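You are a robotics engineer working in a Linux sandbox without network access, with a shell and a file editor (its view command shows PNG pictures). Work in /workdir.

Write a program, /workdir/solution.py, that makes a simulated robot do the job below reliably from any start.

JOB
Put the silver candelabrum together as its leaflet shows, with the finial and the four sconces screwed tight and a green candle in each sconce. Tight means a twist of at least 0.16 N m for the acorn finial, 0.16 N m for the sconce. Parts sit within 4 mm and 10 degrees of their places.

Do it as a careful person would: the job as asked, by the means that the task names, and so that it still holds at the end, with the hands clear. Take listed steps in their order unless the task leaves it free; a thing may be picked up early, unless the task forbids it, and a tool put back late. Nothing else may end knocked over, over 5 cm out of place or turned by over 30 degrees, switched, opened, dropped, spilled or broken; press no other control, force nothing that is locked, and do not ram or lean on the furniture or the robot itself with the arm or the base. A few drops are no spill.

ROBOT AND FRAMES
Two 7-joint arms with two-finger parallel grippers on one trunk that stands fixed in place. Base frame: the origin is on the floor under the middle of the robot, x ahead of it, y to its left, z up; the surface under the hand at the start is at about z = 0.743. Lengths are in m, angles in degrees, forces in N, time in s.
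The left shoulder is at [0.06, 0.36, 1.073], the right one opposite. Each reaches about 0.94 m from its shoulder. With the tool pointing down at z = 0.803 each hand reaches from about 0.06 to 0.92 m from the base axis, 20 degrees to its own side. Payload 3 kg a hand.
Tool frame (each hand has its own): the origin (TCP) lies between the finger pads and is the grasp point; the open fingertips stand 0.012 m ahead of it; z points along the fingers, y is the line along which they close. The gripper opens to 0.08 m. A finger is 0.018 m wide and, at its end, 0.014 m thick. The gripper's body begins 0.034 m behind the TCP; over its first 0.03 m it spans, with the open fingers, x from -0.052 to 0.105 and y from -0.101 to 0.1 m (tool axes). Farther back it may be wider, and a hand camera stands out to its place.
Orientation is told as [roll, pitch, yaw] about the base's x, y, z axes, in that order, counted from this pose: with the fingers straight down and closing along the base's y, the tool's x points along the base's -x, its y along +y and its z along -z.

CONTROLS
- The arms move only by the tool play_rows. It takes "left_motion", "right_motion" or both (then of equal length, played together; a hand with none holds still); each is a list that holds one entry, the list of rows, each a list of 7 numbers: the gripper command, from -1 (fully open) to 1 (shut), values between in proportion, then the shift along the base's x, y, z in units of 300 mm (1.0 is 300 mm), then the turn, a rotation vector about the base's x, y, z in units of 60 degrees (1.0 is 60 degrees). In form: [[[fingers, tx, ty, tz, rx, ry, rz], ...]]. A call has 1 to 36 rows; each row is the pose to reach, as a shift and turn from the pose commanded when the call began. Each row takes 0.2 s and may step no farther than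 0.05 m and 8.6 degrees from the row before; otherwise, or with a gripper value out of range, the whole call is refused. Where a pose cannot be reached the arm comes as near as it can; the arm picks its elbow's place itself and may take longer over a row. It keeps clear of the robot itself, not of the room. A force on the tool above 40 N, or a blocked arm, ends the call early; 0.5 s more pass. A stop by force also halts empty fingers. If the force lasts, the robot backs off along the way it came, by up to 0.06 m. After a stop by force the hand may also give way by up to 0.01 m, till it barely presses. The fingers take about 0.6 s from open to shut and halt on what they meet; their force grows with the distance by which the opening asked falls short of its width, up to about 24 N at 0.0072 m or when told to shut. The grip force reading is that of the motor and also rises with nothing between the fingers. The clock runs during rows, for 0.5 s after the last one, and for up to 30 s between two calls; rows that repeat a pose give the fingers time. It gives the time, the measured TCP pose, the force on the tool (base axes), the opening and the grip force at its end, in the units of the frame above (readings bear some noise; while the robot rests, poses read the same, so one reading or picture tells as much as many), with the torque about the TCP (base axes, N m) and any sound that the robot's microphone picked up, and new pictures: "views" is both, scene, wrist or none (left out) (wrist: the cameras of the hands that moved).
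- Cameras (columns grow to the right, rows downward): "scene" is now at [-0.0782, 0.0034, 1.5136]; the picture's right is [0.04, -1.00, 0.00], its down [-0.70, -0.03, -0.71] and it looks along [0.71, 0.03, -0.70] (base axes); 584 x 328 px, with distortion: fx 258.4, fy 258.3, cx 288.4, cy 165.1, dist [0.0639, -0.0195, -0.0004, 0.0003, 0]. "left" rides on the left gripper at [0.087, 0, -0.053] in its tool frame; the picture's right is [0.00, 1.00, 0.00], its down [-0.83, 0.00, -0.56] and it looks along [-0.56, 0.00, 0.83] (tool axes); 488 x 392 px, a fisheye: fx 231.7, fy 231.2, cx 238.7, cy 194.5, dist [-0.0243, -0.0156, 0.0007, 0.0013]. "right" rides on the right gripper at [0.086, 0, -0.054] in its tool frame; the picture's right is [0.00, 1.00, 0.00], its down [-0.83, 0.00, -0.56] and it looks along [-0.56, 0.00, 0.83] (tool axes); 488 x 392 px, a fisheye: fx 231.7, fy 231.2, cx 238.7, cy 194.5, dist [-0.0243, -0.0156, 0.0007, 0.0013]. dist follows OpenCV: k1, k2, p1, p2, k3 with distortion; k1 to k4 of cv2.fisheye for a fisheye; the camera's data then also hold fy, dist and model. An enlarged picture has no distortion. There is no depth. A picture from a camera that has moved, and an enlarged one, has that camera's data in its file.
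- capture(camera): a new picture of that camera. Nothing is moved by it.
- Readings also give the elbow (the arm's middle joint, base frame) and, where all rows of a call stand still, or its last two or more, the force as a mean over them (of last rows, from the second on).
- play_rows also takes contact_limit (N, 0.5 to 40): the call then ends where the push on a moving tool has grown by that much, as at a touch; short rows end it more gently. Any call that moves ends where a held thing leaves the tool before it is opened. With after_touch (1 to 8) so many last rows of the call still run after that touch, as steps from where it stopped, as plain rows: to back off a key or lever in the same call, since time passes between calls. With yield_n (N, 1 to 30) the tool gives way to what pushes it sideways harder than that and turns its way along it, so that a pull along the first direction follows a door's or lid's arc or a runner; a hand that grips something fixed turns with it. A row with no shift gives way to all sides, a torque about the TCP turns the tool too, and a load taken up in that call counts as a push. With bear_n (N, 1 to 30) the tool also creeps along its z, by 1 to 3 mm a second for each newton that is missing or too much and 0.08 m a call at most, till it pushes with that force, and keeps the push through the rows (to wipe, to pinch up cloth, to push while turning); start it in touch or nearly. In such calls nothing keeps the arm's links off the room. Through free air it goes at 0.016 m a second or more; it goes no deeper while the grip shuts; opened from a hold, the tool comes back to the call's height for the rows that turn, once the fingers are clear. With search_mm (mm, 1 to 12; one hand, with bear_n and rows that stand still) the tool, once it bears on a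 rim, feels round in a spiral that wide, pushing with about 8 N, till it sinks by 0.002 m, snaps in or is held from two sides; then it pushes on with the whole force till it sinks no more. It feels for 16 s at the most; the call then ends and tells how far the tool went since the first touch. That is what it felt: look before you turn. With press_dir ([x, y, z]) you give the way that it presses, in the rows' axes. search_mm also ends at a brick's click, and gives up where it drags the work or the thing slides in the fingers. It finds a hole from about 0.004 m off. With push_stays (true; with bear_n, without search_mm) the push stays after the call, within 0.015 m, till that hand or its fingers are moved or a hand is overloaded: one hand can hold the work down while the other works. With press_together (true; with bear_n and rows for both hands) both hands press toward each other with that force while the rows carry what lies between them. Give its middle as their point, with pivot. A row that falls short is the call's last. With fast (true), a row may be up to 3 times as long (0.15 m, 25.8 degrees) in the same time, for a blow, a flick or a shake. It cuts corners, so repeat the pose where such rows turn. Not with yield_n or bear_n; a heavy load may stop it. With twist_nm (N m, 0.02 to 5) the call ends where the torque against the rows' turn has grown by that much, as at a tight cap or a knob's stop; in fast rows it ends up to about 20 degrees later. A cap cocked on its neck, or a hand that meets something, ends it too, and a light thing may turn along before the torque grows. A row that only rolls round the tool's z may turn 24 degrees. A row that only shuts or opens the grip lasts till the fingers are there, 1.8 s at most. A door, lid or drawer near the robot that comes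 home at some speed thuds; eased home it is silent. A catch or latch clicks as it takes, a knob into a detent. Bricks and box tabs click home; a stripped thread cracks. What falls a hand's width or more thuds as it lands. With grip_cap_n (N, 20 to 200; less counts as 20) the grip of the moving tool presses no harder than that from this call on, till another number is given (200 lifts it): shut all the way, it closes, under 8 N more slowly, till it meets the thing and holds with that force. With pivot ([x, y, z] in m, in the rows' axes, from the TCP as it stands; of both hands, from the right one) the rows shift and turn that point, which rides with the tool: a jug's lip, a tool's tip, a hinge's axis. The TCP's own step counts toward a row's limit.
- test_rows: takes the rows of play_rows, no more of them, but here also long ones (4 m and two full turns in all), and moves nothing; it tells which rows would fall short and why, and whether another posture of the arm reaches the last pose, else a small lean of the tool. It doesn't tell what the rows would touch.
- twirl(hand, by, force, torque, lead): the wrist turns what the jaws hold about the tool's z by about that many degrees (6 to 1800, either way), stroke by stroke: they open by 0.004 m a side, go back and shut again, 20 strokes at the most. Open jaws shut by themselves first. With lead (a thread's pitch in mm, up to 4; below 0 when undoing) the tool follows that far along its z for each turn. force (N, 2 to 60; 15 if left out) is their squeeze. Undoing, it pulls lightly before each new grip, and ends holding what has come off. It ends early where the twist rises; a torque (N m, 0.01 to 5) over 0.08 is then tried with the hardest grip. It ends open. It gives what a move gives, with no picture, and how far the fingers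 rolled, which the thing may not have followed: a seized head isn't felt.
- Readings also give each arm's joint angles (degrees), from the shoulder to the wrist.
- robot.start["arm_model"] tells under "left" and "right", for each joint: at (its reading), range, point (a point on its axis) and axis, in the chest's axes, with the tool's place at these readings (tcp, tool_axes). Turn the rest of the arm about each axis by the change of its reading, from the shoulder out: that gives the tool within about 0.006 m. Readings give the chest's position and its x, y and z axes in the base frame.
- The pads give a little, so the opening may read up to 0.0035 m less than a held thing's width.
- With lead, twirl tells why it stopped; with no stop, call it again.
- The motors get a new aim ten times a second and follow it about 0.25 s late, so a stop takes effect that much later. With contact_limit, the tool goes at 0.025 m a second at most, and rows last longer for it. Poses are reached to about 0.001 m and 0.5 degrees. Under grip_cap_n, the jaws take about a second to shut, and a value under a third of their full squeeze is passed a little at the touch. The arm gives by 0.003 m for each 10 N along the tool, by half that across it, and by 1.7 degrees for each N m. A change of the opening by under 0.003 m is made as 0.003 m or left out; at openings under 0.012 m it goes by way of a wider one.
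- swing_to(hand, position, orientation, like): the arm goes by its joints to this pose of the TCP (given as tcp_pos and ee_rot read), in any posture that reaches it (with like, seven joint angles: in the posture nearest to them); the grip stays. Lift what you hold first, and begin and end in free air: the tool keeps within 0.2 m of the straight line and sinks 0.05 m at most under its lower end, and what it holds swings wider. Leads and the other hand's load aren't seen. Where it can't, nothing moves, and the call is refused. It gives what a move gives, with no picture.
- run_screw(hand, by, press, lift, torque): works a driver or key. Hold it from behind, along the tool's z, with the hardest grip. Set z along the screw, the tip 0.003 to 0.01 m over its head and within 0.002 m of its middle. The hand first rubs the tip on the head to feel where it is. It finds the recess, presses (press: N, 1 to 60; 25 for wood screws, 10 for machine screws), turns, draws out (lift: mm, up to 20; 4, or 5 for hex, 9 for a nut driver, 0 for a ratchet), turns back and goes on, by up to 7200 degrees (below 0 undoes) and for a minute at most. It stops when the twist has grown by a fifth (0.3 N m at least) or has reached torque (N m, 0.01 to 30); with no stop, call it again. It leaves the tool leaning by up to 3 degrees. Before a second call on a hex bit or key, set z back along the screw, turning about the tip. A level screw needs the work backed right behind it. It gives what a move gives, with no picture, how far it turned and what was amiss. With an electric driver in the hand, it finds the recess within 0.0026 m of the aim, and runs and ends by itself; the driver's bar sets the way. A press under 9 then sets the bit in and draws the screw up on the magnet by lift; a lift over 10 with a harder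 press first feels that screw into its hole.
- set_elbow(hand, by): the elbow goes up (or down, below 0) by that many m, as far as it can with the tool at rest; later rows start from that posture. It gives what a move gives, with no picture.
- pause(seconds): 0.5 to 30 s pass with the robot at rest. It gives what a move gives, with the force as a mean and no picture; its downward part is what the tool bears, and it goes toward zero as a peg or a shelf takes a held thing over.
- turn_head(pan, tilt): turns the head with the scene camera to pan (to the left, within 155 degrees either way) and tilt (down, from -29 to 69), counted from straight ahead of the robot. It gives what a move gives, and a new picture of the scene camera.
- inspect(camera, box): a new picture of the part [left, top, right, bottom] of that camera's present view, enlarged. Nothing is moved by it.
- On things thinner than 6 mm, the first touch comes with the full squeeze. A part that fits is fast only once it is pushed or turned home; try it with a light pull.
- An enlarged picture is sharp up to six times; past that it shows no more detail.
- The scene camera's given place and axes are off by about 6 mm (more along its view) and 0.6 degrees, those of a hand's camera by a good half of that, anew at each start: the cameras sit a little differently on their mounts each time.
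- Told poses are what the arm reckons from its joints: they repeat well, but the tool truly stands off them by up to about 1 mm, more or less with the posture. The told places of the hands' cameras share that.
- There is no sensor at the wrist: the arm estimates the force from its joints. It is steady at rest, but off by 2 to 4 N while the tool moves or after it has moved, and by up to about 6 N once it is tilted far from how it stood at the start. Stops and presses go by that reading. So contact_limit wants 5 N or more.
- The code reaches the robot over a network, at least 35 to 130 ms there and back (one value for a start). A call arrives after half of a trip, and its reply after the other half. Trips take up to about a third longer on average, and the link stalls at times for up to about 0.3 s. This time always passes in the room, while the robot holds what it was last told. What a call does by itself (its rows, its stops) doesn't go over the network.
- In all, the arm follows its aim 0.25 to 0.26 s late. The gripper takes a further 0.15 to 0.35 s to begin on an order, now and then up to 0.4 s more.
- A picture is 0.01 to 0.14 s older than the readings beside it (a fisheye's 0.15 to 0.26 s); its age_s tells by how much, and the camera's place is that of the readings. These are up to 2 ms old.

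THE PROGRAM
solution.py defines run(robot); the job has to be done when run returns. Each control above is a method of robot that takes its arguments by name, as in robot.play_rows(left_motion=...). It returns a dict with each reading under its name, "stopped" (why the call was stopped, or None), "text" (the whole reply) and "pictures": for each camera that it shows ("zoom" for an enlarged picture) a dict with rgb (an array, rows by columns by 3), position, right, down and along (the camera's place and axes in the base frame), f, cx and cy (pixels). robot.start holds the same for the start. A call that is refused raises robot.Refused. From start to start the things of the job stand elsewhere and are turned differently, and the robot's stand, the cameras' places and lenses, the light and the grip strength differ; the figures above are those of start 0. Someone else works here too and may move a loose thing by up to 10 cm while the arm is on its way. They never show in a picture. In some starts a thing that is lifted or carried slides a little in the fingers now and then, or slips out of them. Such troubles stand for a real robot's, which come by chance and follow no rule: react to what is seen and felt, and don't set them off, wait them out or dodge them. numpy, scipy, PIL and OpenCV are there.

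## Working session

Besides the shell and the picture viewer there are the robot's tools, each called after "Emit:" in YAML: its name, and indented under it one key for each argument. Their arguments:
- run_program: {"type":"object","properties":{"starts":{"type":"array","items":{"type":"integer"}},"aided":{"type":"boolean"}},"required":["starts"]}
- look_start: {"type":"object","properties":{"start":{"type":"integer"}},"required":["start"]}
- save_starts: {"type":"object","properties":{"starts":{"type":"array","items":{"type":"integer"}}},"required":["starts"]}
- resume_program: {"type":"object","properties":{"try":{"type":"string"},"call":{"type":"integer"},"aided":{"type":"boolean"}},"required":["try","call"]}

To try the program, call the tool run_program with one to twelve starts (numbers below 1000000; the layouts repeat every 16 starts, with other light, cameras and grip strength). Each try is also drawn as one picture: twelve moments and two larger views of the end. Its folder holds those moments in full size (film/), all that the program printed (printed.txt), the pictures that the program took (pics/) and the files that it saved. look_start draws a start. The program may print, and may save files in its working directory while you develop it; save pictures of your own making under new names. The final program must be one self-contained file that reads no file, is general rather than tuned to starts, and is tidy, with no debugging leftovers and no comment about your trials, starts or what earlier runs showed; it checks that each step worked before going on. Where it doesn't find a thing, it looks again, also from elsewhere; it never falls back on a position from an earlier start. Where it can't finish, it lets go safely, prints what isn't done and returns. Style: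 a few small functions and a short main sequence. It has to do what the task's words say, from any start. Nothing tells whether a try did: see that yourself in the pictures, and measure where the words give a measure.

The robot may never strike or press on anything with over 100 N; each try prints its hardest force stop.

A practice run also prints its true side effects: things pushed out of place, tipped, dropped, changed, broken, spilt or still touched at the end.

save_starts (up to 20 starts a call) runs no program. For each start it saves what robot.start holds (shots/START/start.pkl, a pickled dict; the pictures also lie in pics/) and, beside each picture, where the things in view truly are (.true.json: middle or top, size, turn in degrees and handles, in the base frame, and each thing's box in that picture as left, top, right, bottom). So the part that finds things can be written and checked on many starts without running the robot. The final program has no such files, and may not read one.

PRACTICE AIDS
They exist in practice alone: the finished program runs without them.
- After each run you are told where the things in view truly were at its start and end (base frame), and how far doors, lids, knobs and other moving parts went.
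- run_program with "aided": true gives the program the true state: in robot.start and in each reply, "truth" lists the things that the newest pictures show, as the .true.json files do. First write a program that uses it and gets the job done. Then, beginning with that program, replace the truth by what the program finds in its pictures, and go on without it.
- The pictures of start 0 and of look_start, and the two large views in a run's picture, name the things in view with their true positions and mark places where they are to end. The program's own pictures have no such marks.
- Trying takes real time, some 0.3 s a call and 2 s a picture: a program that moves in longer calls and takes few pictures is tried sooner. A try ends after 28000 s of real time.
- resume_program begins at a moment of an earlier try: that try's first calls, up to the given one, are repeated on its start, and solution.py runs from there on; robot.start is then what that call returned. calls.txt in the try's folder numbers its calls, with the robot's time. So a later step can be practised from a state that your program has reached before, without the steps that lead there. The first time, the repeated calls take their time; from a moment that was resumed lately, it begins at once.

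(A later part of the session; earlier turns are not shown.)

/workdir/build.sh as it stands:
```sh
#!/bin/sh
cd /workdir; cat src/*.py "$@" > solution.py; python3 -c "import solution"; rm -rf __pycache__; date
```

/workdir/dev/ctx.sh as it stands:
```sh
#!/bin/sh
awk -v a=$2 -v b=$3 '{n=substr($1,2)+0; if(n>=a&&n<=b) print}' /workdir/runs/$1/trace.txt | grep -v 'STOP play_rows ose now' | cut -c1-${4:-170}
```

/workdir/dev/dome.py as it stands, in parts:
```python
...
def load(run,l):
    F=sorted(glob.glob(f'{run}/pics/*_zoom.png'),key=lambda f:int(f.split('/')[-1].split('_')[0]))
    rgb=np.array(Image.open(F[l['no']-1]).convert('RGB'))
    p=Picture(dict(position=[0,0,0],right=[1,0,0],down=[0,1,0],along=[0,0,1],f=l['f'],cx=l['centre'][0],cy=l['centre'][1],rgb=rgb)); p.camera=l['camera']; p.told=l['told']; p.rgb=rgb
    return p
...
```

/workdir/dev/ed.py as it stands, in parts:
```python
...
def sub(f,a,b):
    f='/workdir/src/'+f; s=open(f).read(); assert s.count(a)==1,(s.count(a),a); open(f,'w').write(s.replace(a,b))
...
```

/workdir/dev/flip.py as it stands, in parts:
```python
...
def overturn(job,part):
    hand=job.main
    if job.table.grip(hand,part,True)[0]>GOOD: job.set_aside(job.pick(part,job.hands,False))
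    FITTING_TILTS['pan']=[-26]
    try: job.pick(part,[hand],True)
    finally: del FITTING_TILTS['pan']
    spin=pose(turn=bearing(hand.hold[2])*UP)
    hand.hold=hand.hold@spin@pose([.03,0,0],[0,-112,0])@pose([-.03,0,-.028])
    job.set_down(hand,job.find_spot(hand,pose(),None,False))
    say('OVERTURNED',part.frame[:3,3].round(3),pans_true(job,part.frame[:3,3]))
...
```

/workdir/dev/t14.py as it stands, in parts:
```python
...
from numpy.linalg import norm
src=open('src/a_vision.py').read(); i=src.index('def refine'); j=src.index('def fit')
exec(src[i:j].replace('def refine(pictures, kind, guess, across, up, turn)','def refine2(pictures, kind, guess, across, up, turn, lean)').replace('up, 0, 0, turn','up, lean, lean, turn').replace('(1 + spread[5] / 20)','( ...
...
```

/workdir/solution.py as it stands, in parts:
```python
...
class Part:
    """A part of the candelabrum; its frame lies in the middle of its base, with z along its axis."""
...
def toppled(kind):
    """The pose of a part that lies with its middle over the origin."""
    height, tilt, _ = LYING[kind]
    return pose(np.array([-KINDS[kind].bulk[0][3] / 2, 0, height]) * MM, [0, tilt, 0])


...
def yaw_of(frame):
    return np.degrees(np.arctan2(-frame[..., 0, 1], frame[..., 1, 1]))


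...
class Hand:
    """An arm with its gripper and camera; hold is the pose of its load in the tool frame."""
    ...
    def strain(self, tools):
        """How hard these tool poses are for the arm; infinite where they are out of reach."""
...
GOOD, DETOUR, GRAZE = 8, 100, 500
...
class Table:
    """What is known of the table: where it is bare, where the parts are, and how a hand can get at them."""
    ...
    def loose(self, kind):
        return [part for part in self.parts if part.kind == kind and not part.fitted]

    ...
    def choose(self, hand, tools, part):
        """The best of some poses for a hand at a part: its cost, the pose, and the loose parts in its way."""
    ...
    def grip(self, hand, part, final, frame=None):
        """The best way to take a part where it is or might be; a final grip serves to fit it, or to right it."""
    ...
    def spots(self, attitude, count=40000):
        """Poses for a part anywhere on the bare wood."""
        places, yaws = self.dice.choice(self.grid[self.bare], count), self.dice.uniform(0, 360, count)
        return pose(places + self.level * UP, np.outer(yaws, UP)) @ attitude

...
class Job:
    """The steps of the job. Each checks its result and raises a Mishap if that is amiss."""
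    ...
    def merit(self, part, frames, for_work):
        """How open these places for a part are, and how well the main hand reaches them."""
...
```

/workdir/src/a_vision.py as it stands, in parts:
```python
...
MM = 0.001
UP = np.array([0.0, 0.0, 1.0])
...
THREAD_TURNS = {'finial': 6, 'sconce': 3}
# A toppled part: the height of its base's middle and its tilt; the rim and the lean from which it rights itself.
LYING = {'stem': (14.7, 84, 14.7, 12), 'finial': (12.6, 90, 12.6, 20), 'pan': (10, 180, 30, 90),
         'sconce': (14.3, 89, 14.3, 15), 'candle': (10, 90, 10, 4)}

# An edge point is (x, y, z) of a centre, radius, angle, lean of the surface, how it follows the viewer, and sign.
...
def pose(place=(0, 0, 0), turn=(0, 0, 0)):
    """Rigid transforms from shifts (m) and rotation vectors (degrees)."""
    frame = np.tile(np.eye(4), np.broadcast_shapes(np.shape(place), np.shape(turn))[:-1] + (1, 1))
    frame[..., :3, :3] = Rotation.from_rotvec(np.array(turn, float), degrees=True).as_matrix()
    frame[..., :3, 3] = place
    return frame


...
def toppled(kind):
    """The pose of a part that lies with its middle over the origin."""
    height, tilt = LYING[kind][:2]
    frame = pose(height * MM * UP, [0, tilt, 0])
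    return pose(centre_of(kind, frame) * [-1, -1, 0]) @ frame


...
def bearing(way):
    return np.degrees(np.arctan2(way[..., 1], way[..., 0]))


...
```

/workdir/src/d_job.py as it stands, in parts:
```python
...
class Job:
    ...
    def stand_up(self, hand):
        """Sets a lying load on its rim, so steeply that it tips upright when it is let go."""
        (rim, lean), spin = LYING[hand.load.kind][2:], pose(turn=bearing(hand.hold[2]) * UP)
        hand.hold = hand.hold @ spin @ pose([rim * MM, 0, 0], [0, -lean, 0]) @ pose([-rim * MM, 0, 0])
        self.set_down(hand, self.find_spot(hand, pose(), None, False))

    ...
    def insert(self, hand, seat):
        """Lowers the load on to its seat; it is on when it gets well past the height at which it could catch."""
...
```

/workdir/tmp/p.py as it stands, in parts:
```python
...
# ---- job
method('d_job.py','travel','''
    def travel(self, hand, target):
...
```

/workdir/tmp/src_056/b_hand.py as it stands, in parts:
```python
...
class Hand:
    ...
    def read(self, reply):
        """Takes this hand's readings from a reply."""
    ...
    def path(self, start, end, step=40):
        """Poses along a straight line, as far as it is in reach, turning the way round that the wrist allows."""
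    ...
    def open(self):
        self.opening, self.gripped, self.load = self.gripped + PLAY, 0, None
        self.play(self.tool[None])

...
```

```bash
cd /workdir && cp tmp/solution_056.py solution.py; for d in runs/060*; do grep -v "SHORT\|SURVEY" $d/trace.txt | cut -c1-130 | head -64; done
```

```text
[27 41s]   mount [-2.5 -2.4 -2.1] [-0.12 -0.03 -0.09] [0.5854 0.417  0.7561] 0.21
[34 83s]   #13 lying pan 0.82 d [ -0.3  -0.7 -10. ] 180.0 err [-0.6 -0.4  0.1] tilt 0
[34 83s] PICK left pan [0.413 0.432 0.764] y79 t26
[40 94s] SPOT [0.223 0.642 0.748]
[47 115s]   HEARD thud
[49 117s] OVERTURNED [0.223 0.642 0.748] [([0.246, 0.684, 0.013], 0)]
[60 133s] ODD pan [0.246, 0.684] z -735 tilt 0 missed #18
[60 133s] PHANTOM pan [1.092 0.282]
[60 133s] UPTURNED 0
[62 165s]   #19 foot 0.64 d [-0.7  1.3  0. ] 0.0 err [-0.3  0.5  0.6] tilt 0
[62 165s] PICK left foot [0.517 0.513 0.861] y-4 t0
[68 176s] SPOT [0.752 0.137 0.748]
[81 209s]   #20 lying pan 0.82 d [ -1.4   0.2 -10. ] 180.0 err [-1.3 -0.1  0.1] tilt 0
[81 209s] PICK left pan [0.63  0.602 0.764] y-0 t26
[87 220s] SPOT [0.424 0.488 0.748]
[96 236s] OVERTURNED [0.424 0.488 0.748] []
[106 250s] UPTURNED 0
[112 297s] SWING left [86.2, -52.1, -97.9, 122.4, -42.5, 85.3, -142.8] [120.9, -14.5, -139.6, 125.7, -7.5, 69.5, -170.6]
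[115 302s]   #26 lying pan 0.66 d [-0.4  0.   0. ] 0.0 
[120 312s] SWING left [116.7, -15.6, -134.9, 125.6, -9.6, 69.7, -169.1] [121.6, -14.4, -140.1, 125.6, -7.8, 69.5, -170.5]
[124 323s] SWING left [116.4, 1.4, -135.4, 145.7, 1.7, 35.3, -178.0] [-7.6, -1.1, -11.6, 145.8, -0.3, 35.0, -176.3]
[127 326s]   #27 lying pan 0.74 d [-0.1 -0.2  0. ] 0.0 
[127 326s] PICK left pan [0.488 0.509 0.764] y-177 t26
[135 343s] SPOT [0.479 0.525 0.748]
[137 346s]   STOP play_rows ng left the tool; the commanded pose is now the measured one [0.5, 0.7, -0.1] [-0.4, 0.0, -2.0]
[137 346s] MISHAP the pan has slipped
[157 412s] SWING left [83.2, -61.5, -94.3, 122.2, -47.1, 88.9, -132.7] [5.8, 12.1, -27.4, 126.2, 9.7, 69.3, -178.0]
[160 417s]   #32 lying pan 0.62 d [-0.4  0.2  0. ] 0.0 
[165 424s]   #33 lying pan 0.74 d [-0.2 -0.   0. ] 0.0 
[165 424s] PICK left pan [0.486 0.511 0.764] y-170 t26
[173 441s] SPOT [0.501 0.541 0.748]
[174 442s]   STOP play_rows ng left the tool; the commanded pose is now the measured one [0.5, 0.7, -0.5] [0.1, -0.3, 1.2]
[174 442s] MISHAP the pan has slipped
[198 513s] SWING left [83.6, -63.3, -93.7, 121.4, -48.7, 90.5, -131.7] [119.6, -14.7, -139.8, 125.6, -5.0, 68.8, -165.9]
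[201 518s]   #38 lying pan 0.63 d [-0.6 -0.3  0. ] 0.0 
[206 529s] SWING left [116.3, -16.0, -136.2, 125.1, -6.5, 69.4, -164.9] [109.6, -17.9, -129.2, 125.2, -9.2, 69.7, -162.8]
[210 539s] SWING left [101.7, 1.5, -121.2, 145.3, 2.5, 35.5, -179.1] [0.5, -1.0, -20.4, 145.6, -0.3, 35.2, -176.9]
[213 542s]   #39 lying pan 0.75 d [-0.1  0.3  0. ] 0.0 
[213 542s] PICK left pan [0.489 0.514 0.764] y-177 t26
[221 560s] SPOT [0.484 0.493 0.748]
[229 576s] OVERTURNED [0.484 0.493 0.748] [([0.415, 0.472, 0.753], 180)]
[240 591s] ODD pan [0.246, 0.684] z -735 tilt 0 missed #44
[240 591s] ODD pan [0.415, 0.472] z 5 tilt 180 standing #44
[240 591s] PHANTOM pan [1.093 0.286]
[240 591s] UPTURNED 1
[245 631s]   #45 lying pan 0.67 d [0.  0.2 0. ] 0.0 err [0.6 0.6 0.1] tilt 180
[253 645s]   #46 lying pan 0.70 d [-0.4 -0.3  0. ] 0.0 err [0.2 0.2 0.1] tilt 180
[253 645s] PICK left pan [0.415 0.472 0.764] y170 t26
[260 660s] MISHAP the fingers missed the pan
[277 683s] ODD pan [0.246, 0.684] z -735 tilt 0 missed #50
[277 683s] ODD pan [0.45, 0.407] z 5 tilt 180 standing #50
[277 683s] PHANTOM pan [1.091 0.285]
[277 683s] UPTURNED 1
[282 722s]   #51 lying pan 0.74 d [-0.3  0.5  0. ] 0.0 err [-0.   0.8  0.1] tilt 180
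[289 735s]   #52 lying pan 0.73 d [ 0.1 -0.5  0. ] 0.0 err [0.1 0.3 0.1] tilt 180
[289 735s] PICK left pan [0.45  0.407 0.764] y-149 t26
[297 752s] STANDUP w 46.199999999999996
[297 752s] SPOT [0.457 0.424 0.748]
[305 768s] STOOD [0.457 0.424 0.748] [([0.449, 0.431, 0.753], 0)]
[311 779s]   #54 lying pan 0.88 d [ -8.5   7.4 -10. ] 180.0 err [-0.9  0.6  0.1] tilt 0
[317 788s]   #55 lying pan 0.88 d [  0.3  -0.3 -10. ] 180.0 err [-0.7  0.3  0.1] tilt 0
[317 788s] PICK left pan [0.448 0.431 0.762] y-1 t0
[323 799s] SPOT [0.453 0.429 0.748]
[27 38s]   mount [-0.4  2.6  0.6] [-0.69 -0.14  0.14] [ 0.5558 -0.0748  0.7426] 0.6
[32 77s]   #13 lying pan 0.83 d [ -0.8   0.7 -10. ] 180.0 err [-1.   0.7  0.6] tilt 0
[32 77s] PICK right pan [ 0.555 -0.074  0.751] y-75 t26
[38 88s] SPOT [ 0.563 -0.391  0.735]
[48 114s] OVERTURNED [ 0.563 -0.391  0.735] [([0.607, -0.443, 0.739], 180)]
[58 127s] ODD pan [0.607, -0.443] z 4 tilt 180 standing #18
[58 127s] UPTURNED 1
[62 160s]   #19 lying pan 0.80 d [-1.  0.  0.] 0.0 err [-0.5  0.9  0.6] tilt 180
[68 171s]   #20 lying pan 0.70 d [0.  0.1 0. ] 0.0 err [-0.4  1.   0.6] tilt 180
[68 171s] PICK right pan [ 0.607 -0.442  0.751] y-179 t26
[76 188s] STANDUP w 46.8
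[76 188s] SPOT [ 0.605 -0.459  0.735]
[84 205s] STOOD [ 0.605 -0.459  0.735] [([0.568, -0.461, 0.757], 90)]
[90 216s]   #22 lying pan 0.08 d [ -7.9  -7.7 -10. ] 180.0 err [ 28.9  -5.6 -17.4] tilt 90
[95 224s]   #23 lying pan 0.05 d [  1.6   5.9 -10. ] 180.0 err [ 38.4   7.9 -17.4] tilt 90
[95 224s] MISHAP the pan is not seen where it is expected
[107 239s] ODD pan [0.568, -0.461] z 22 tilt 90 missed #27
[107 239s] UPTURNED 0
[112 279s]   #28 lying pan 0.84 d [  0.3  -0.3 -10. ] 180.0 err [ 0.  -0.5  0.6] tilt 0
[112 279s] PICK right pan [ 0.68  -0.098  0.751] y60 t26
[117 288s] MISHAP the fingers missed the pan
[130 306s] ODD pan [0.568, -0.461] z 22 tilt 90 missed #32
[134 344s]   #33 lying pan 0.83 d [ -0.3   0.1 -10. ] 180.0 err [-0.7 -0.1  0.6] tilt 0
[134 344s] PICK right pan [ 0.64  -0.042  0.751] y1 t26
[140 355s] SPOT [ 0.561 -0.424  0.735]
[150 382s] OVERTURNED [ 0.561 -0.424  0.735] [([0.599, -0.457, 0.745], 19), ([0.607, -0.489, 0.739], 180)]
[160 395s] ODD pan [0.599, -0.457] z 10 tilt 19 standing #38
[160 395s] ODD pan [0.607, -0.489] z 4 tilt 180 lying #38
[160 395s] UPTURNED 1
[164 434s]   #39 lying pan 0.33 d [-0.2  0.6  0. ] 0.0 err [0.6 1.  0.6] tilt 180
[169 440s]   #40 lying pan 0.58 d [-0.7  0.1  0. ] 0.0 err [0.1 0.5 0.6] tilt 180
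[169 440s] PICK right pan [ 0.607 -0.489  0.748] y-67 t0
[175 451s]   #41 lying pan 0.67 d [0.2 0.1 0. ] 0.0 err [0.3 0.5 0.6] tilt 180
[175 451s] PICK right pan [ 0.607 -0.488  0.751] y113 t26
[183 468s] STANDUP w 45.8
[183 468s] SPOT [ 0.573 -0.563  0.735]
[192 486s] STOOD [ 0.573 -0.563  0.735] [([0.594, -0.445, 0.739], 0), ([0.536, -0.556, 0.758], 90)]
[197 495s]   #43 lying pan 0.06 d [ -9.6  -1.4 -10. ] 180.0 err [ 27.5  -8.  -18.4] tilt 90
[202 504s]   #44 lying pan 0.06 d [-9.  0.  0.] 0.0 err [ 28.1  -6.6 -18.4] tilt 90
[202 504s] MISHAP the pan is not seen where it is expected
[214 518s] ODD pan [0.536, -0.556] z 23 tilt 90 missed #48
[214 518s] UPTURNED 0
[219 560s]   #49 lying pan 0.75 d [  0.9   0.2 -10. ] 180.0 err [0.7 0.1 0.6] tilt 0
[219 560s] PICK right pan [ 0.595 -0.445  0.751] y-178 t26
[225 572s] SPOT [ 0.541 -0.477  0.735]
[230 585s]   STOP play_rows stopped in row 12 (right hand): the force on the tool changed by as much as was asked; the commanded p
[235 592s] OVERTURNED [ 0.541 -0.477  0.735] [([0.569, -0.473, 0.739], 0), ([0.564, -0.564, 0.739], 0)]
[245 605s] UPTURNED 0
```

```bash
cd /workdir && python3 - <<'E'
import sys; sys.path.insert(0,'dev')
from ed import sub
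sub('a_vision.py',"""# A toppled part: the height of its base's middle and its tilt; the rim and the lean from which it rights itself.
LYING = {'stem': (14.7, 84, 14.7, 12), 'finial': (12.6, 90, 12.6, 20), 'pan': (10, 180, 30, 90),
         'sconce': (14.3, 89, 14.3, 15), 'candle': (10, 90, 10, 4)}
""","""# A toppled part: the height of its base's middle, and its tilt.
LYING = {'stem': (14.7, 84), 'finial': (12.6, 90), 'pan': (10, 180), 'sconce': (14.3, 89), 'candle': (10, 90)}
# The lean from which it rights itself, the radius of the rim that it tips on, and how low a hand can bring that rim.
RIGHTING = {'stem': (12, 14.7, 0), 'finial': (20, 12.6, 0), 'pan': (68, 24, 31), 'sconce': (15, 14.3, 0),
            'candle': (4, 10, 0)}
""")
sub('a_vision.py',"LYING[kind][:2]","LYING[kind]")
sub('d_job.py',"""        (rim, lean), spin = LYING[hand.load.kind][2:], pose(turn=bearing(hand.hold[2]) * UP)
        hand.hold = hand.hold @ spin @ pose([rim * MM, 0, 0], [0, -lean, 0]) @ pose([-rim * MM, 0, 0])
""","""        (lean, rim, low), spin = RIGHTING[hand.load.kind], pose(turn=bearing(hand.hold[2]) * UP)
        hand.hold = hand.hold @ spin @ pose([rim * MM, 0, 0], [0, -lean, 0]) @ pose([-rim * MM, 0, -low * MM])
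""")
s=open('dev/flip.py').read()
s=s.replace("pose([.03,0,0],[0,-112,0])@pose([-.03,0,-.028])","pose([.03,0,0],[0,-112,0])@pose([.037,0,-.029])")
open('dev/flip.py','w').write(s)
E
./build.sh dev/flip.py
```

```text
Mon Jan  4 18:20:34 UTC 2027
```

Emit:
run_program:
  starts: [61018,52004,61014,61016]
  aided: true

```text
start 61018: the program ran to its end; ended at 802 s after 345 calls; force stops 0; side effects: none; picture: runs/061_start61018/film.png
truly, at the start (base frame, m): candelabrum foot middle [0.727, 0.016, 0.804], turned -78.0 degrees; baluster stem middle [0.642, 0.19, 0.769], turned -80.0 degrees; four-armed branch middle [0.846, 0.21, 0.756], turned -88.0 degrees; drip pan middle [0.556, -0.075, 0.739], turned -84.0 degrees; green candle middle [0.554, -0.288, 0.789], turned -74.0 degrees; drip pan middle [0.68, -0.098, 0.739], turned -98.0 degrees; green candle middle [0.611, -0.271, 0.789], turned -74.0 degrees; drip pan middle [0.775, -0.105, 0.739], turned -95.0 degrees; green candle middle [0.669, -0.254, 0.789], turned -74.0 degrees; drip pan middle [0.861, -0.052, 0.739], turned -97.0 degrees; green candle middle [0.727, -0.237, 0.789], turned -74.0 degrees; acorn finial middle [0.579, 0.237, 0.753], turned -90.0 degrees; sconce middle [0.552, -0.146, 0.753], turned -66.0 degrees; sconce middle [0.63, -0.16, 0.753], turned -97.0 degrees; sconce middle [0.715, -0.167, 0.753], turned -95.0 degrees; sconce middle [0.795, -0.168, 0.753], turned -119.0 degrees
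truly, at the end (base frame, m): candelabrum foot middle [0.727, 0.016, 0.804], turned -78.0 degrees; baluster stem middle [0.642, 0.19, 0.769], turned -80.0 degrees; four-armed branch middle [0.846, 0.21, 0.756], turned -88.0 degrees; drip pan middle [0.622, -0.349, 0.739], turned -125.0 degrees; green candle middle [0.554, -0.288, 0.789], turned -74.0 degrees; drip pan middle [0.68, -0.098, 0.739], turned -98.0 degrees; green candle middle [0.611, -0.271, 0.789], turned -74.0 degrees; drip pan middle [0.567, -0.484, 0.739], turned 69.0 degrees; green candle middle [0.669, -0.254, 0.789], turned -74.0 degrees; drip pan middle [0.861, -0.052, 0.739], turned -97.0 degrees; green candle middle [0.727, -0.237, 0.789], turned -74.0 degrees; acorn finial middle [0.579, 0.237, 0.753], turned -90.0 degrees; sconce middle [0.552, -0.146, 0.753], turned -66.0 degrees; sconce middle [0.63, -0.16, 0.753], turned -97.0 degrees; sconce middle [0.715, -0.167, 0.753], turned -95.0 degrees; sconce middle [0.703, -0.41, 0.753], turned -139.0 degrees
Setback: the pan has slipped
Setback: the fingers missed the pan

start 52004: the program crashed; ended at 120 s after 55 calls; force stops 0; side effects: cdl pan0 on the floor; picture: runs/061_start52004/film.png
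truly, at the start (base frame, m): candelabrum foot middle [0.517, 0.513, 0.818], turned -62.0 degrees; baluster stem middle [0.355, 0.568, 0.783], turned -74.0 degrees; four-armed branch middle [0.437, 0.735, 0.77], turned -72.0 degrees; drip pan middle [0.414, 0.432, 0.753], turned -64.0 degrees; green candle middle [0.588, 0.224, 0.803], turned -58.0 degrees; drip pan middle [0.586, 0.417, 0.753], turned -46.0 degrees; green candle middle [0.639, 0.256, 0.803], turned -58.0 degrees; drip pan middle [0.646, 0.463, 0.753], turned -51.0 degrees; green candle middle [0.69, 0.287, 0.803], turned -58.0 degrees; drip pan middle [0.631, 0.602, 0.753], turned -78.0 degrees; green candle middle [0.741, 0.319, 0.803], turned -58.0 degrees; acorn finial middle [0.305, 0.635, 0.767], turned -32.0 degrees; sconce middle [0.548, 0.292, 0.767], turned -35.0 degrees; sconce middle [0.6, 0.35, 0.767], turned -64.0 degrees; sconce middle [0.705, 0.422, 0.767], turned -33.0 degrees; sconce middle [0.753, 0.458, 0.767], turned -32.0 degrees
truly, at the end (base frame, m): candelabrum foot middle [0.517, 0.513, 0.818], turned -62.0 degrees; baluster stem middle [0.355, 0.568, 0.783], turned -74.0 degrees; four-armed branch middle [0.437, 0.735, 0.77], turned -72.0 degrees; drip pan middle [0.697, -0.082, 0.329], turned -104.0 degrees; green candle middle [0.588, 0.224, 0.803], turned -58.0 degrees; drip pan middle [0.586, 0.417, 0.753], turned -46.0 degrees; green candle middle [0.639, 0.256, 0.803], turned -58.0 degrees; drip pan middle [0.646, 0.463, 0.753], turned -51.0 degrees; green candle middle [0.69, 0.287, 0.803], turned -58.0 degrees; drip pan middle [0.631, 0.602, 0.753], turned -78.0 degrees; green candle middle [0.741, 0.319, 0.803], turned -58.0 degrees; acorn finial middle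 [0.305, 0.635, 0.767], turned -32.0 degrees; sconce middle [0.548, 0.292, 0.767], turned -35.0 degrees; sconce middle [0.6, 0.35, 0.767], turned -64.0 degrees; sconce middle [0.705, 0.422, 0.767], turned -33.0 degrees; sconce middle [0.753, 0.458, 0.767], turned -32.0 degrees
is no room to set the pan down
Setback: there is no room to set the pan down
Setback: there is no room to set the pan down
Setback: there is no room to set the pan down
Setback: there is no room to set the pan down
Setback: there is no room to set the pan down
Setback: there is no room to set the pan down
Setback: there is no room to set the pan down
Setback: there is no room to set the pan down
Traceback (most recent call last):
  File "solution.py", line 1216, in run
    try: _run(Spy(robot))
         ~~~~^^^^^^^^^^^^
  File "solution.py", line 1292, in _run
    job.attempt(turn); job.tries=1; job.survey(); job.attempt(right)
                                    ~~~~~~~~~~^^
  File "solution.py", line 1161, in <lambda>
    f=getattr(cls,name); setattr(cls,name,lambda *a,**k:g(f,*a,**k))
                                                        ~^^^^^^^^^^
  File "solution.py", line 1254, in _
    f(s); T=[t for t in ST['all'].values() if t['name'].split()[-1] in KINDS]
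    ~^^^
  File "solution.py", line 1161, in <lambda>
    f=getattr(cls,name); setattr(cls,name,lambda *a,**k:g(f,*a,**k))
                                                        ~^^^^^^^^^^
  File "solution.py", line 1193, in _
    f(s); z=[t['foot_top_z'][0] for t in s.robot.start.get('truth',[]) if 'foot' in t['name']]
    ~^^^
  File "solution.py", line 832, in survey
    table, pictures = self.table, self.overview()
                                  ~~~~~~~~~~~~~^^
  File "solution.py", line 1161, in <lambda>
    f=getattr(cls,name); setattr(cls,name,lambda *a,**k:g(f,*a,**k))
                                                        ~^^^^^^^^^^
  File "solution.py", line 1246, in _
    def _(f,s): ST['all']={}; return f(s)
                                     ~^^^
  File "solution.py", line 826, in overview
    hand.play(hand.tool[None])
    ~~~~~~~~~^^^^^^^^^^^^^^^^^
  File "solution.py", line 1161, in <lambda>
    f=getattr(cls,name); setattr(cls,name,lambda *a,**k:g(f,*a,**k))
                                                        ~^^^^^^^^^^
  File "solution.py", line 1236, in _
    try: return f(s,tools,**k)
                ~^^^^^^^^^^^^^
  File "solution.py", line 422, in play
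    raise Mishap(f'the {self.load.kind} has slipped')
<run_path>.Mishap: the pan has slipped

start 61014: the program ran to its end; ended at 616 s after 289 calls; force stops 0; side effects: none; picture: runs/061_start61014/film.png
truly, at the start (base frame, m): candelabrum foot middle [0.541, -0.497, 0.801], turned -123.0 degrees; baluster stem middle [0.633, -0.36, 0.765], turned -143.0 degrees; four-armed branch middle [0.751, -0.432, 0.752], turned -125.0 degrees; drip pan middle [0.385, -0.525, 0.735], turned -111.0 degrees; green candle middle [0.295, -0.618, 0.785], turned -141.0 degrees; drip pan middle [0.434, -0.578, 0.735], turned -137.0 degrees; green candle middle [0.332, -0.665, 0.785], turned -141.0 degrees; drip pan middle [0.485, -0.628, 0.735], turned -129.0 degrees; green candle middle [0.37, -0.712, 0.785], turned -141.0 degrees; drip pan middle [0.594, -0.64, 0.735], turned -122.0 degrees; green candle middle [0.407, -0.758, 0.785], turned -141.0 degrees; acorn finial middle [0.65, -0.265, 0.749], turned -129.0 degrees; sconce middle [0.331, -0.475, 0.749], turned -120.0 degrees; sconce middle [0.365, -0.603, 0.749], turned -130.0 degrees; sconce middle [0.454, -0.69, 0.749], turned -140.0 degrees; sconce middle [0.515, -0.787, 0.749], turned -127.0 degrees
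truly, at the end (base frame, m): candelabrum foot middle [0.541, -0.497, 0.801], turned -123.0 degrees; baluster stem middle [0.633, -0.36, 0.765], turned -143.0 degrees; four-armed branch middle [0.751, -0.432, 0.752], turned -125.0 degrees; drip pan middle [0.385, -0.525, 0.735], turned -111.0 degrees; green candle middle [0.295, -0.618, 0.785], turned -141.0 degrees; drip pan middle [0.434, -0.578, 0.735], turned -137.0 degrees; green candle middle [0.332, -0.665, 0.785], turned -141.0 degrees; drip pan middle [0.485, -0.628, 0.735], turned -129.0 degrees; green candle middle [0.37, -0.712, 0.785], turned -141.0 degrees; drip pan middle [0.167, -0.742, 0.735], turned 157.0 degrees; green candle middle [0.407, -0.758, 0.785], turned -141.0 degrees; acorn finial middle [0.65, -0.265, 0.749], turned -129.0 degrees; sconce middle [0.331, -0.475, 0.749], turned -120.0 degrees; sconce middle [0.365, -0.603, 0.749], turned -130.0 degrees; sconce middle [0.454, -0.69, 0.749], turned -140.0 degrees; sconce middle [0.515, -0.787, 0.749], turned -127.0 degrees

start 61016: the program ran to its end; ended at 530 s after 226 calls; force stops 0; side effects: none; picture: runs/061_start61016/film.png
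truly, at the start (base frame, m): candelabrum foot middle [0.8, 0.134, 0.802], turned -123.0 degrees; baluster stem middle [0.697, 0.27, 0.766], turned -108.0 degrees; four-armed branch middle [0.833, 0.343, 0.753], turned -86.0 degrees; drip pan middle [0.643, 0.098, 0.736], turned -95.0 degrees; green candle middle [0.588, -0.127, 0.786], turned -102.0 degrees; drip pan middle [0.72, 0.002, 0.736], turned -89.0 degrees; green candle middle [0.647, -0.139, 0.786], turned -102.0 degrees; drip pan middle [0.797, 0.008, 0.736], turned -94.0 degrees; green candle middle [0.706, -0.152, 0.786], turned -102.0 degrees; drip pan middle [0.862, 0.004, 0.736], turned -95.0 degrees; green candle middle [0.764, -0.165, 0.786], turned -102.0 degrees; acorn finial middle [0.641, 0.293, 0.75], turned -126.0 degrees; sconce middle [0.648, -0.049, 0.75], turned -77.0 degrees; sconce middle [0.71, -0.069, 0.75], turned -82.0 degrees; sconce middle [0.781, -0.063, 0.75], turned -94.0 degrees; sconce middle [0.843, -0.059, 0.75], turned -64.0 degrees
truly, at the end (base frame, m): candelabrum foot middle [0.8, 0.134, 0.802], turned -123.0 degrees; baluster stem middle [0.697, 0.27, 0.766], turned -108.0 degrees; four-armed branch middle [0.833, 0.343, 0.753], turned -86.0 degrees; drip pan middle [0.586, -0.443, 0.736], turned -105.0 degrees; green candle middle [0.588, -0.127, 0.786], turned -102.0 degrees; drip pan middle [0.72, 0.002, 0.736], turned -89.0 degrees; green candle middle [0.647, -0.139, 0.786], turned -102.0 degrees; drip pan middle [0.797, 0.008, 0.736], turned -94.0 degrees; green candle middle [0.706, -0.152, 0.786], turned -102.0 degrees; drip pan middle [0.862, 0.004, 0.736], turned -95.0 degrees; green candle middle [0.764, -0.165, 0.786], turned -102.0 degrees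; acorn finial middle [0.641, 0.293, 0.75], turned -126.0 degrees; sconce middle [0.648, -0.049, 0.75], turned -77.0 degrees; sconce middle [0.71, -0.069, 0.75], turned -82.0 degrees; sconce middle [0.781, -0.063, 0.75], turned -94.0 degrees; sconce middle [0.843, -0.059, 0.75], turned -64.0 degrees
```

```bash
cd /workdir && cp tmp/solution_056.py solution.py; for d in runs/061*; do echo $d; grep "OVERT\|UPTURNED 0\|STOOD\|MISHAP\|ODD\|STOP\|PHANT\|STANDUP" $d/trace.txt | cut -c1-120 | head -30; done
```

```text
runs/061_start52004
[40 95s] MISHAP there is no room to set the pan down
[41 97s] MISHAP there is no room to set the pan down
[42 98s] MISHAP there is no room to set the pan down
[43 99s] MISHAP there is no room to set the pan down
[44 101s] MISHAP there is no room to set the pan down
[45 102s] MISHAP there is no room to set the pan down
[46 103s] MISHAP there is no room to set the pan down
[47 104s] MISHAP there is no room to set the pan down
[48 106s] MISHAP there is no room to set the pan down
[49 107s] MISHAP there is no room to set the pan down
[50 108s] MISHAP there is no room to set the pan down
[51 110s] MISHAP there is no room to set the pan down
[55 120s] MISHAP the pan has slipped
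runs/061_start61014
[50 114s] OVERTURNED [ 0.202 -0.681  0.73 ] [([0.203, -0.682, 0.735], 180)]
[63 129s] ODD pan [0.203, -0.682] z 5 tilt 180 standing #18
[81 192s] STANDUP w 46.8
[91 213s] STOOD [ 0.171 -0.696  0.73 ] [([0.171, -0.702, 0.735], 0)]
[137 298s] OVERTURNED [ 0.168 -0.706  0.73 ] [([0.169, -0.707, 0.735], 180)]
[149 312s] ODD pan [0.169, -0.707] z 5 tilt 180 standing #29
[169 378s] STANDUP w 46.199999999999996
[179 396s] STOOD [ 0.137 -0.689  0.73 ] [([0.139, -0.695, 0.735], 0)]
[221 472s]   STOP play_rows mething outside); the commanded pose is now the measured one [-0.5, 1.3, -0.7] [-1.8, -0.5, 
[225 477s] OVERTURNED [ 0.154 -0.741  0.73 ] [([0.156, -0.747, 0.735], 180)]
[237 493s] ODD pan [0.156, -0.747] z 5 tilt 180 standing #40
[256 559s] STANDUP w 46.5
[266 578s] STOOD [ 0.168 -0.749  0.73 ] [([0.17, -0.755, 0.735], 0)]
runs/061_start61016
[49 117s] OVERTURNED [ 0.579 -0.275  0.733] []
[61 132s] UPTURNED 0
[89 215s] OVERTURNED [ 0.6   -0.276  0.733] [([0.596, -0.276, 0.736], 180)]
[100 229s] ODD pan [0.596, -0.276] z 3 tilt 180 standing #25
[118 293s] STANDUP w 46.9
[128 314s] STOOD [ 0.572 -0.499  0.733] [([0.576, -0.498, 0.736], 0)]
[168 388s] OVERTURNED [ 0.578 -0.488  0.733] [([0.58, -0.485, 0.736], 180)]
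[179 405s] ODD pan [0.58, -0.485] z 3 tilt 180 standing #35
[197 472s] STANDUP w 45.4
[207 496s] STOOD [ 0.584 -0.437  0.733] [([0.586, -0.435, 0.736], 0)]
runs/061_start61018
[47 111s] OVERTURNED [ 0.568 -0.406  0.734] [([0.571, -0.411, 0.739], 180)]
[57 125s] ODD pan [0.571, -0.411] z 5 tilt 180 standing #18
[75 188s] STANDUP w 46.8
[85 212s] STOOD [ 0.558 -0.502  0.734] [([0.562, -0.499, 0.739], 0)]
[118 276s]   STOP play_rows ng left the tool; the commanded pose is now the measured one [-1.0, -0.3, 0.6] [2.8, -2.1, 1
[118 276s] MISHAP the pan has slipped
[155 365s] OVERTURNED [ 0.665 -0.789  0.734] [([0.665, -0.789, 0.739], 180)]
[169 384s] ODD pan [0.665, -0.789] z 5 tilt 180 standing #34
[188 448s] STANDUP w 46.8
[195 462s] STOOD [ 0.568 -0.406  0.734] [([0.573, -0.41, 0.739], 0)]
[230 530s] MISHAP the fingers missed the pan
[283 662s] OVERTURNED [ 0.56  -0.448  0.734] [([0.622, -0.349, 0.739], 0), ([0.56, -0.449, 0.739], 180)]
[293 675s] ODD pan [0.56, -0.449] z 5 tilt 180 standing #51
[311 740s] STANDUP w 46.6
[321 759s] STOOD [ 0.532 -0.468  0.734] [([0.538, -0.469, 0.739], 0)]
```

```bash
cd /workdir && ./build.sh >/dev/null; dev/ctx.sh 061_start61014 210 226 250; awk '$1>=215 && $1<=225' runs/061_start61014/joints.txt; for r in 61014 61016 61018; do grep STOOD runs/061_start$r/trace.txt | awk '{print substr($1,2)}' | while read n; do awk -v n=$n '$1==n-3' runs/061_start$r/joints.txt; done; done
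cat > dev/spot.py <<'E'
import sys,pickle,time; sys.path.insert(0,'.'); sys.dont_write_bytecode=True
from solution import *
np.set_printoptions(suppress=True,precision=3)
L=pickle.load(open(f'runs/{sys.argv[1]}/log.pkl','rb')); c=[l for l in L if l['name']=='chart'][0]
class R: start=pickle.load(open('shots/300/start.pkl','rb'))
job=Job(R); T=job.table=Table(yaw_of(c['axes']),c['edge']); T.bare,T.heights,T.level=c['bare'],c['heights'],c['level']; T.parts=[Part(*p) for p in c['parts']]
if yaw_of(T.axes)>20: job.main=Hand(R,'left')
else: job.main=Hand(R,'right')
h=job.main; p=T.loose('pan')[0]; p.frame=p.frame@toppled('pan'); tool=T.grip(h,p,True)[1]
h.load,h.hold=p,inv(tool)@p.frame; h.tool=tool
lean,rim,low=RIGHTING['pan']
h.hold=h.hold@pose(turn=bearing(h.hold[2])*UP)@pose([rim*MM,0,0],[0,-lean,0])@pose([-rim*MM,0,-low*MM])
F=T.spots(pose()); tools=F@inv(h.hold); m=job.merit(p,F,False)-30*h.strain(tools)
print('finite',np.isfinite(m).sum()); t=time.time(); ok=[]
for n,i in enumerate(np.argsort(-m)[:np.isfinite(m).sum()]):
    if T.choose(h,tools[i:i+1],p)[0]<GOOD: ok.append((n,round(m[i]),F[i][:2,3]))
print(len(ok),ok[:6],time.time()-t)
E
python3 dev/spot.py 061_start52004;python3 dev/spot.py 061_start61014; python3 dev/spot.py 061_start61016; cp tmp/solution_056.py solution.py
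```

```text
[214 457s] SPOT [ 0.154 -0.741  0.73 ]
[221 472s]   STOP play_rows mething outside); the commanded pose is now the measured one [-0.5, 1.3, -0.7] [-1.8, -0.5, 3.4]
[221 472s]   SHORT right [ 0.152 -0.731  0.781] [ 0.7 -1.6  8.4] [ 0.  -0.1  0. ] [-30.1, 83.0, -56.6, 87.1, 30.9, 130.5, -39.3]
[225 477s] OVERTURNED [ 0.154 -0.741  0.73 ] [([0.156, -0.747, 0.735], 180)]
215 play_ r [ 0.16  -0.744  0.81 ] [  0 -26 105] [ -35   23  -39  137   18   53 -194] [0.0, 1.6, -0.3] 0.0462
216 play_ r [ 0.155 -0.734  0.811] [ -1  57 -30] [  6  71 -66 124  28  80 -60] [-1.9, -3.6, 0.3] 0.0459
217 play_ r [ 0.152 -0.732  0.81 ] [ -3  86 -80] [-28  81 -58  89  30 131 -41] [-1.7, -0.1, 4.9] 0.0459
218 play_ r [ 0.151 -0.73   0.81 ] [ -5  86 -82] [-28  82 -58  89  29 131 -41] [0.0, -0.5, 2.4] 0.0459
219 play_ r [ 0.152 -0.731  0.804] [  1  86 -76] [-29  82 -58  89  30 131 -41] [-0.3, -0.9, 2.4] 0.0459
220 play_ r [ 0.152 -0.731  0.804] [ -4  86 -81] [-29  82 -58  89  30 131 -40] [-1.0, 0.1, 1.4] 0.0459
221 play_ r [ 0.152 -0.733  0.789] [ -3  86 -80] [-30  83 -57  87  31 130 -39] [-1.8, -0.5, 3.4] 0.0459
222 play_ r [ 0.152 -0.733  0.788] [ -3  86 -80] [-30  83 -56  87  31 130 -39] [-0.9, -0.5, 3.8] 0.0459
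223 play_ r [ 0.152 -0.733  0.788] [ -3  86 -80] [-30  83 -56  87  31 130 -39] [-1.0, -0.5, 4.0] 0.062
224 play_ r [ 0.152 -0.733  0.873] [ -3  86 -80] [-26  75 -61  93  23 133 -43] [-0.8, -0.2, 2.7] 0.062
88 play_ r [ 0.168 -0.686  0.782] [-11  86 -82] [-66  54  -6 101   3 112  -3] [-1.8, -1.7, 1.2] 0.0468
176 play_ r [ 0.136 -0.68   0.781] [  4  86 -72] [-26  76 -52 102  28 121 -39] [-2.2, -0.2, 4.1] 0.0462
263 play_ r [ 0.166 -0.74   0.782] [ -4  86 -77] [-31  83 -54  84  29 130 -37] [-0.8, 1.0, 2.9] 0.0465
125 play_ r [ 0.563 -0.503  0.784] [-12  86  10] [ 20  86 -43  53  -2 124 -43] [-3.3, 1.3, -0.3] 0.0469
204 play_ r [ 0.575 -0.441  0.783] [ 8 85 39] [ 10  76  -9  56 -28 126 -29] [-1.4, 0.8, 0.8] 0.0454
82 play_ r [ 0.549 -0.504  0.785] [ 6 86 22] [  8  79 -22  54 -14 128 -32] [-0.8, -2.3, 4.6] 0.0468
192 play_ r [ 0.561 -0.401  0.784] [  0  86 -36] [-18  76   3  56  25 130  22] [-5.9, 1.4, 2.9] 0.0468
318 play_ r [ 0.523 -0.466  0.784] [ 4 86 -9] [  0  79 -22  53  13 138 -12] [-3.0, 0.6, 3.6] 0.0463Traceback (most recent call last):
  File "/workdir/dev/spot.py", line 9, in <module>
    h=job.main; p=T.loose('pan')[0]; p.frame=p.frame@toppled('pan'); tool=T.grip(h,p,True)[1]
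                  ~~~~~~~~~~~~~~^^^
IndexError: list index out of range
Traceback (most recent call last):
  File "/workdir/dev/spot.py", line 9, in <module>
    h=job.main; p=T.loose('pan')[0]; p.frame=p.frame@toppled('pan'); tool=T.grip(h,p,True)[1]
                  ~~~~~~~~~~~~~~^^^
IndexError: list index out of range
Traceback (most recent call last):
  File "/workdir/dev/spot.py", line 9, in <module>
    h=job.main; p=T.loose('pan')[0]; p.frame=p.frame@toppled('pan'); tool=T.grip(h,p,True)[1]
                  ~~~~~~~~~~~~~~^^^
IndexError: list index out of range
```

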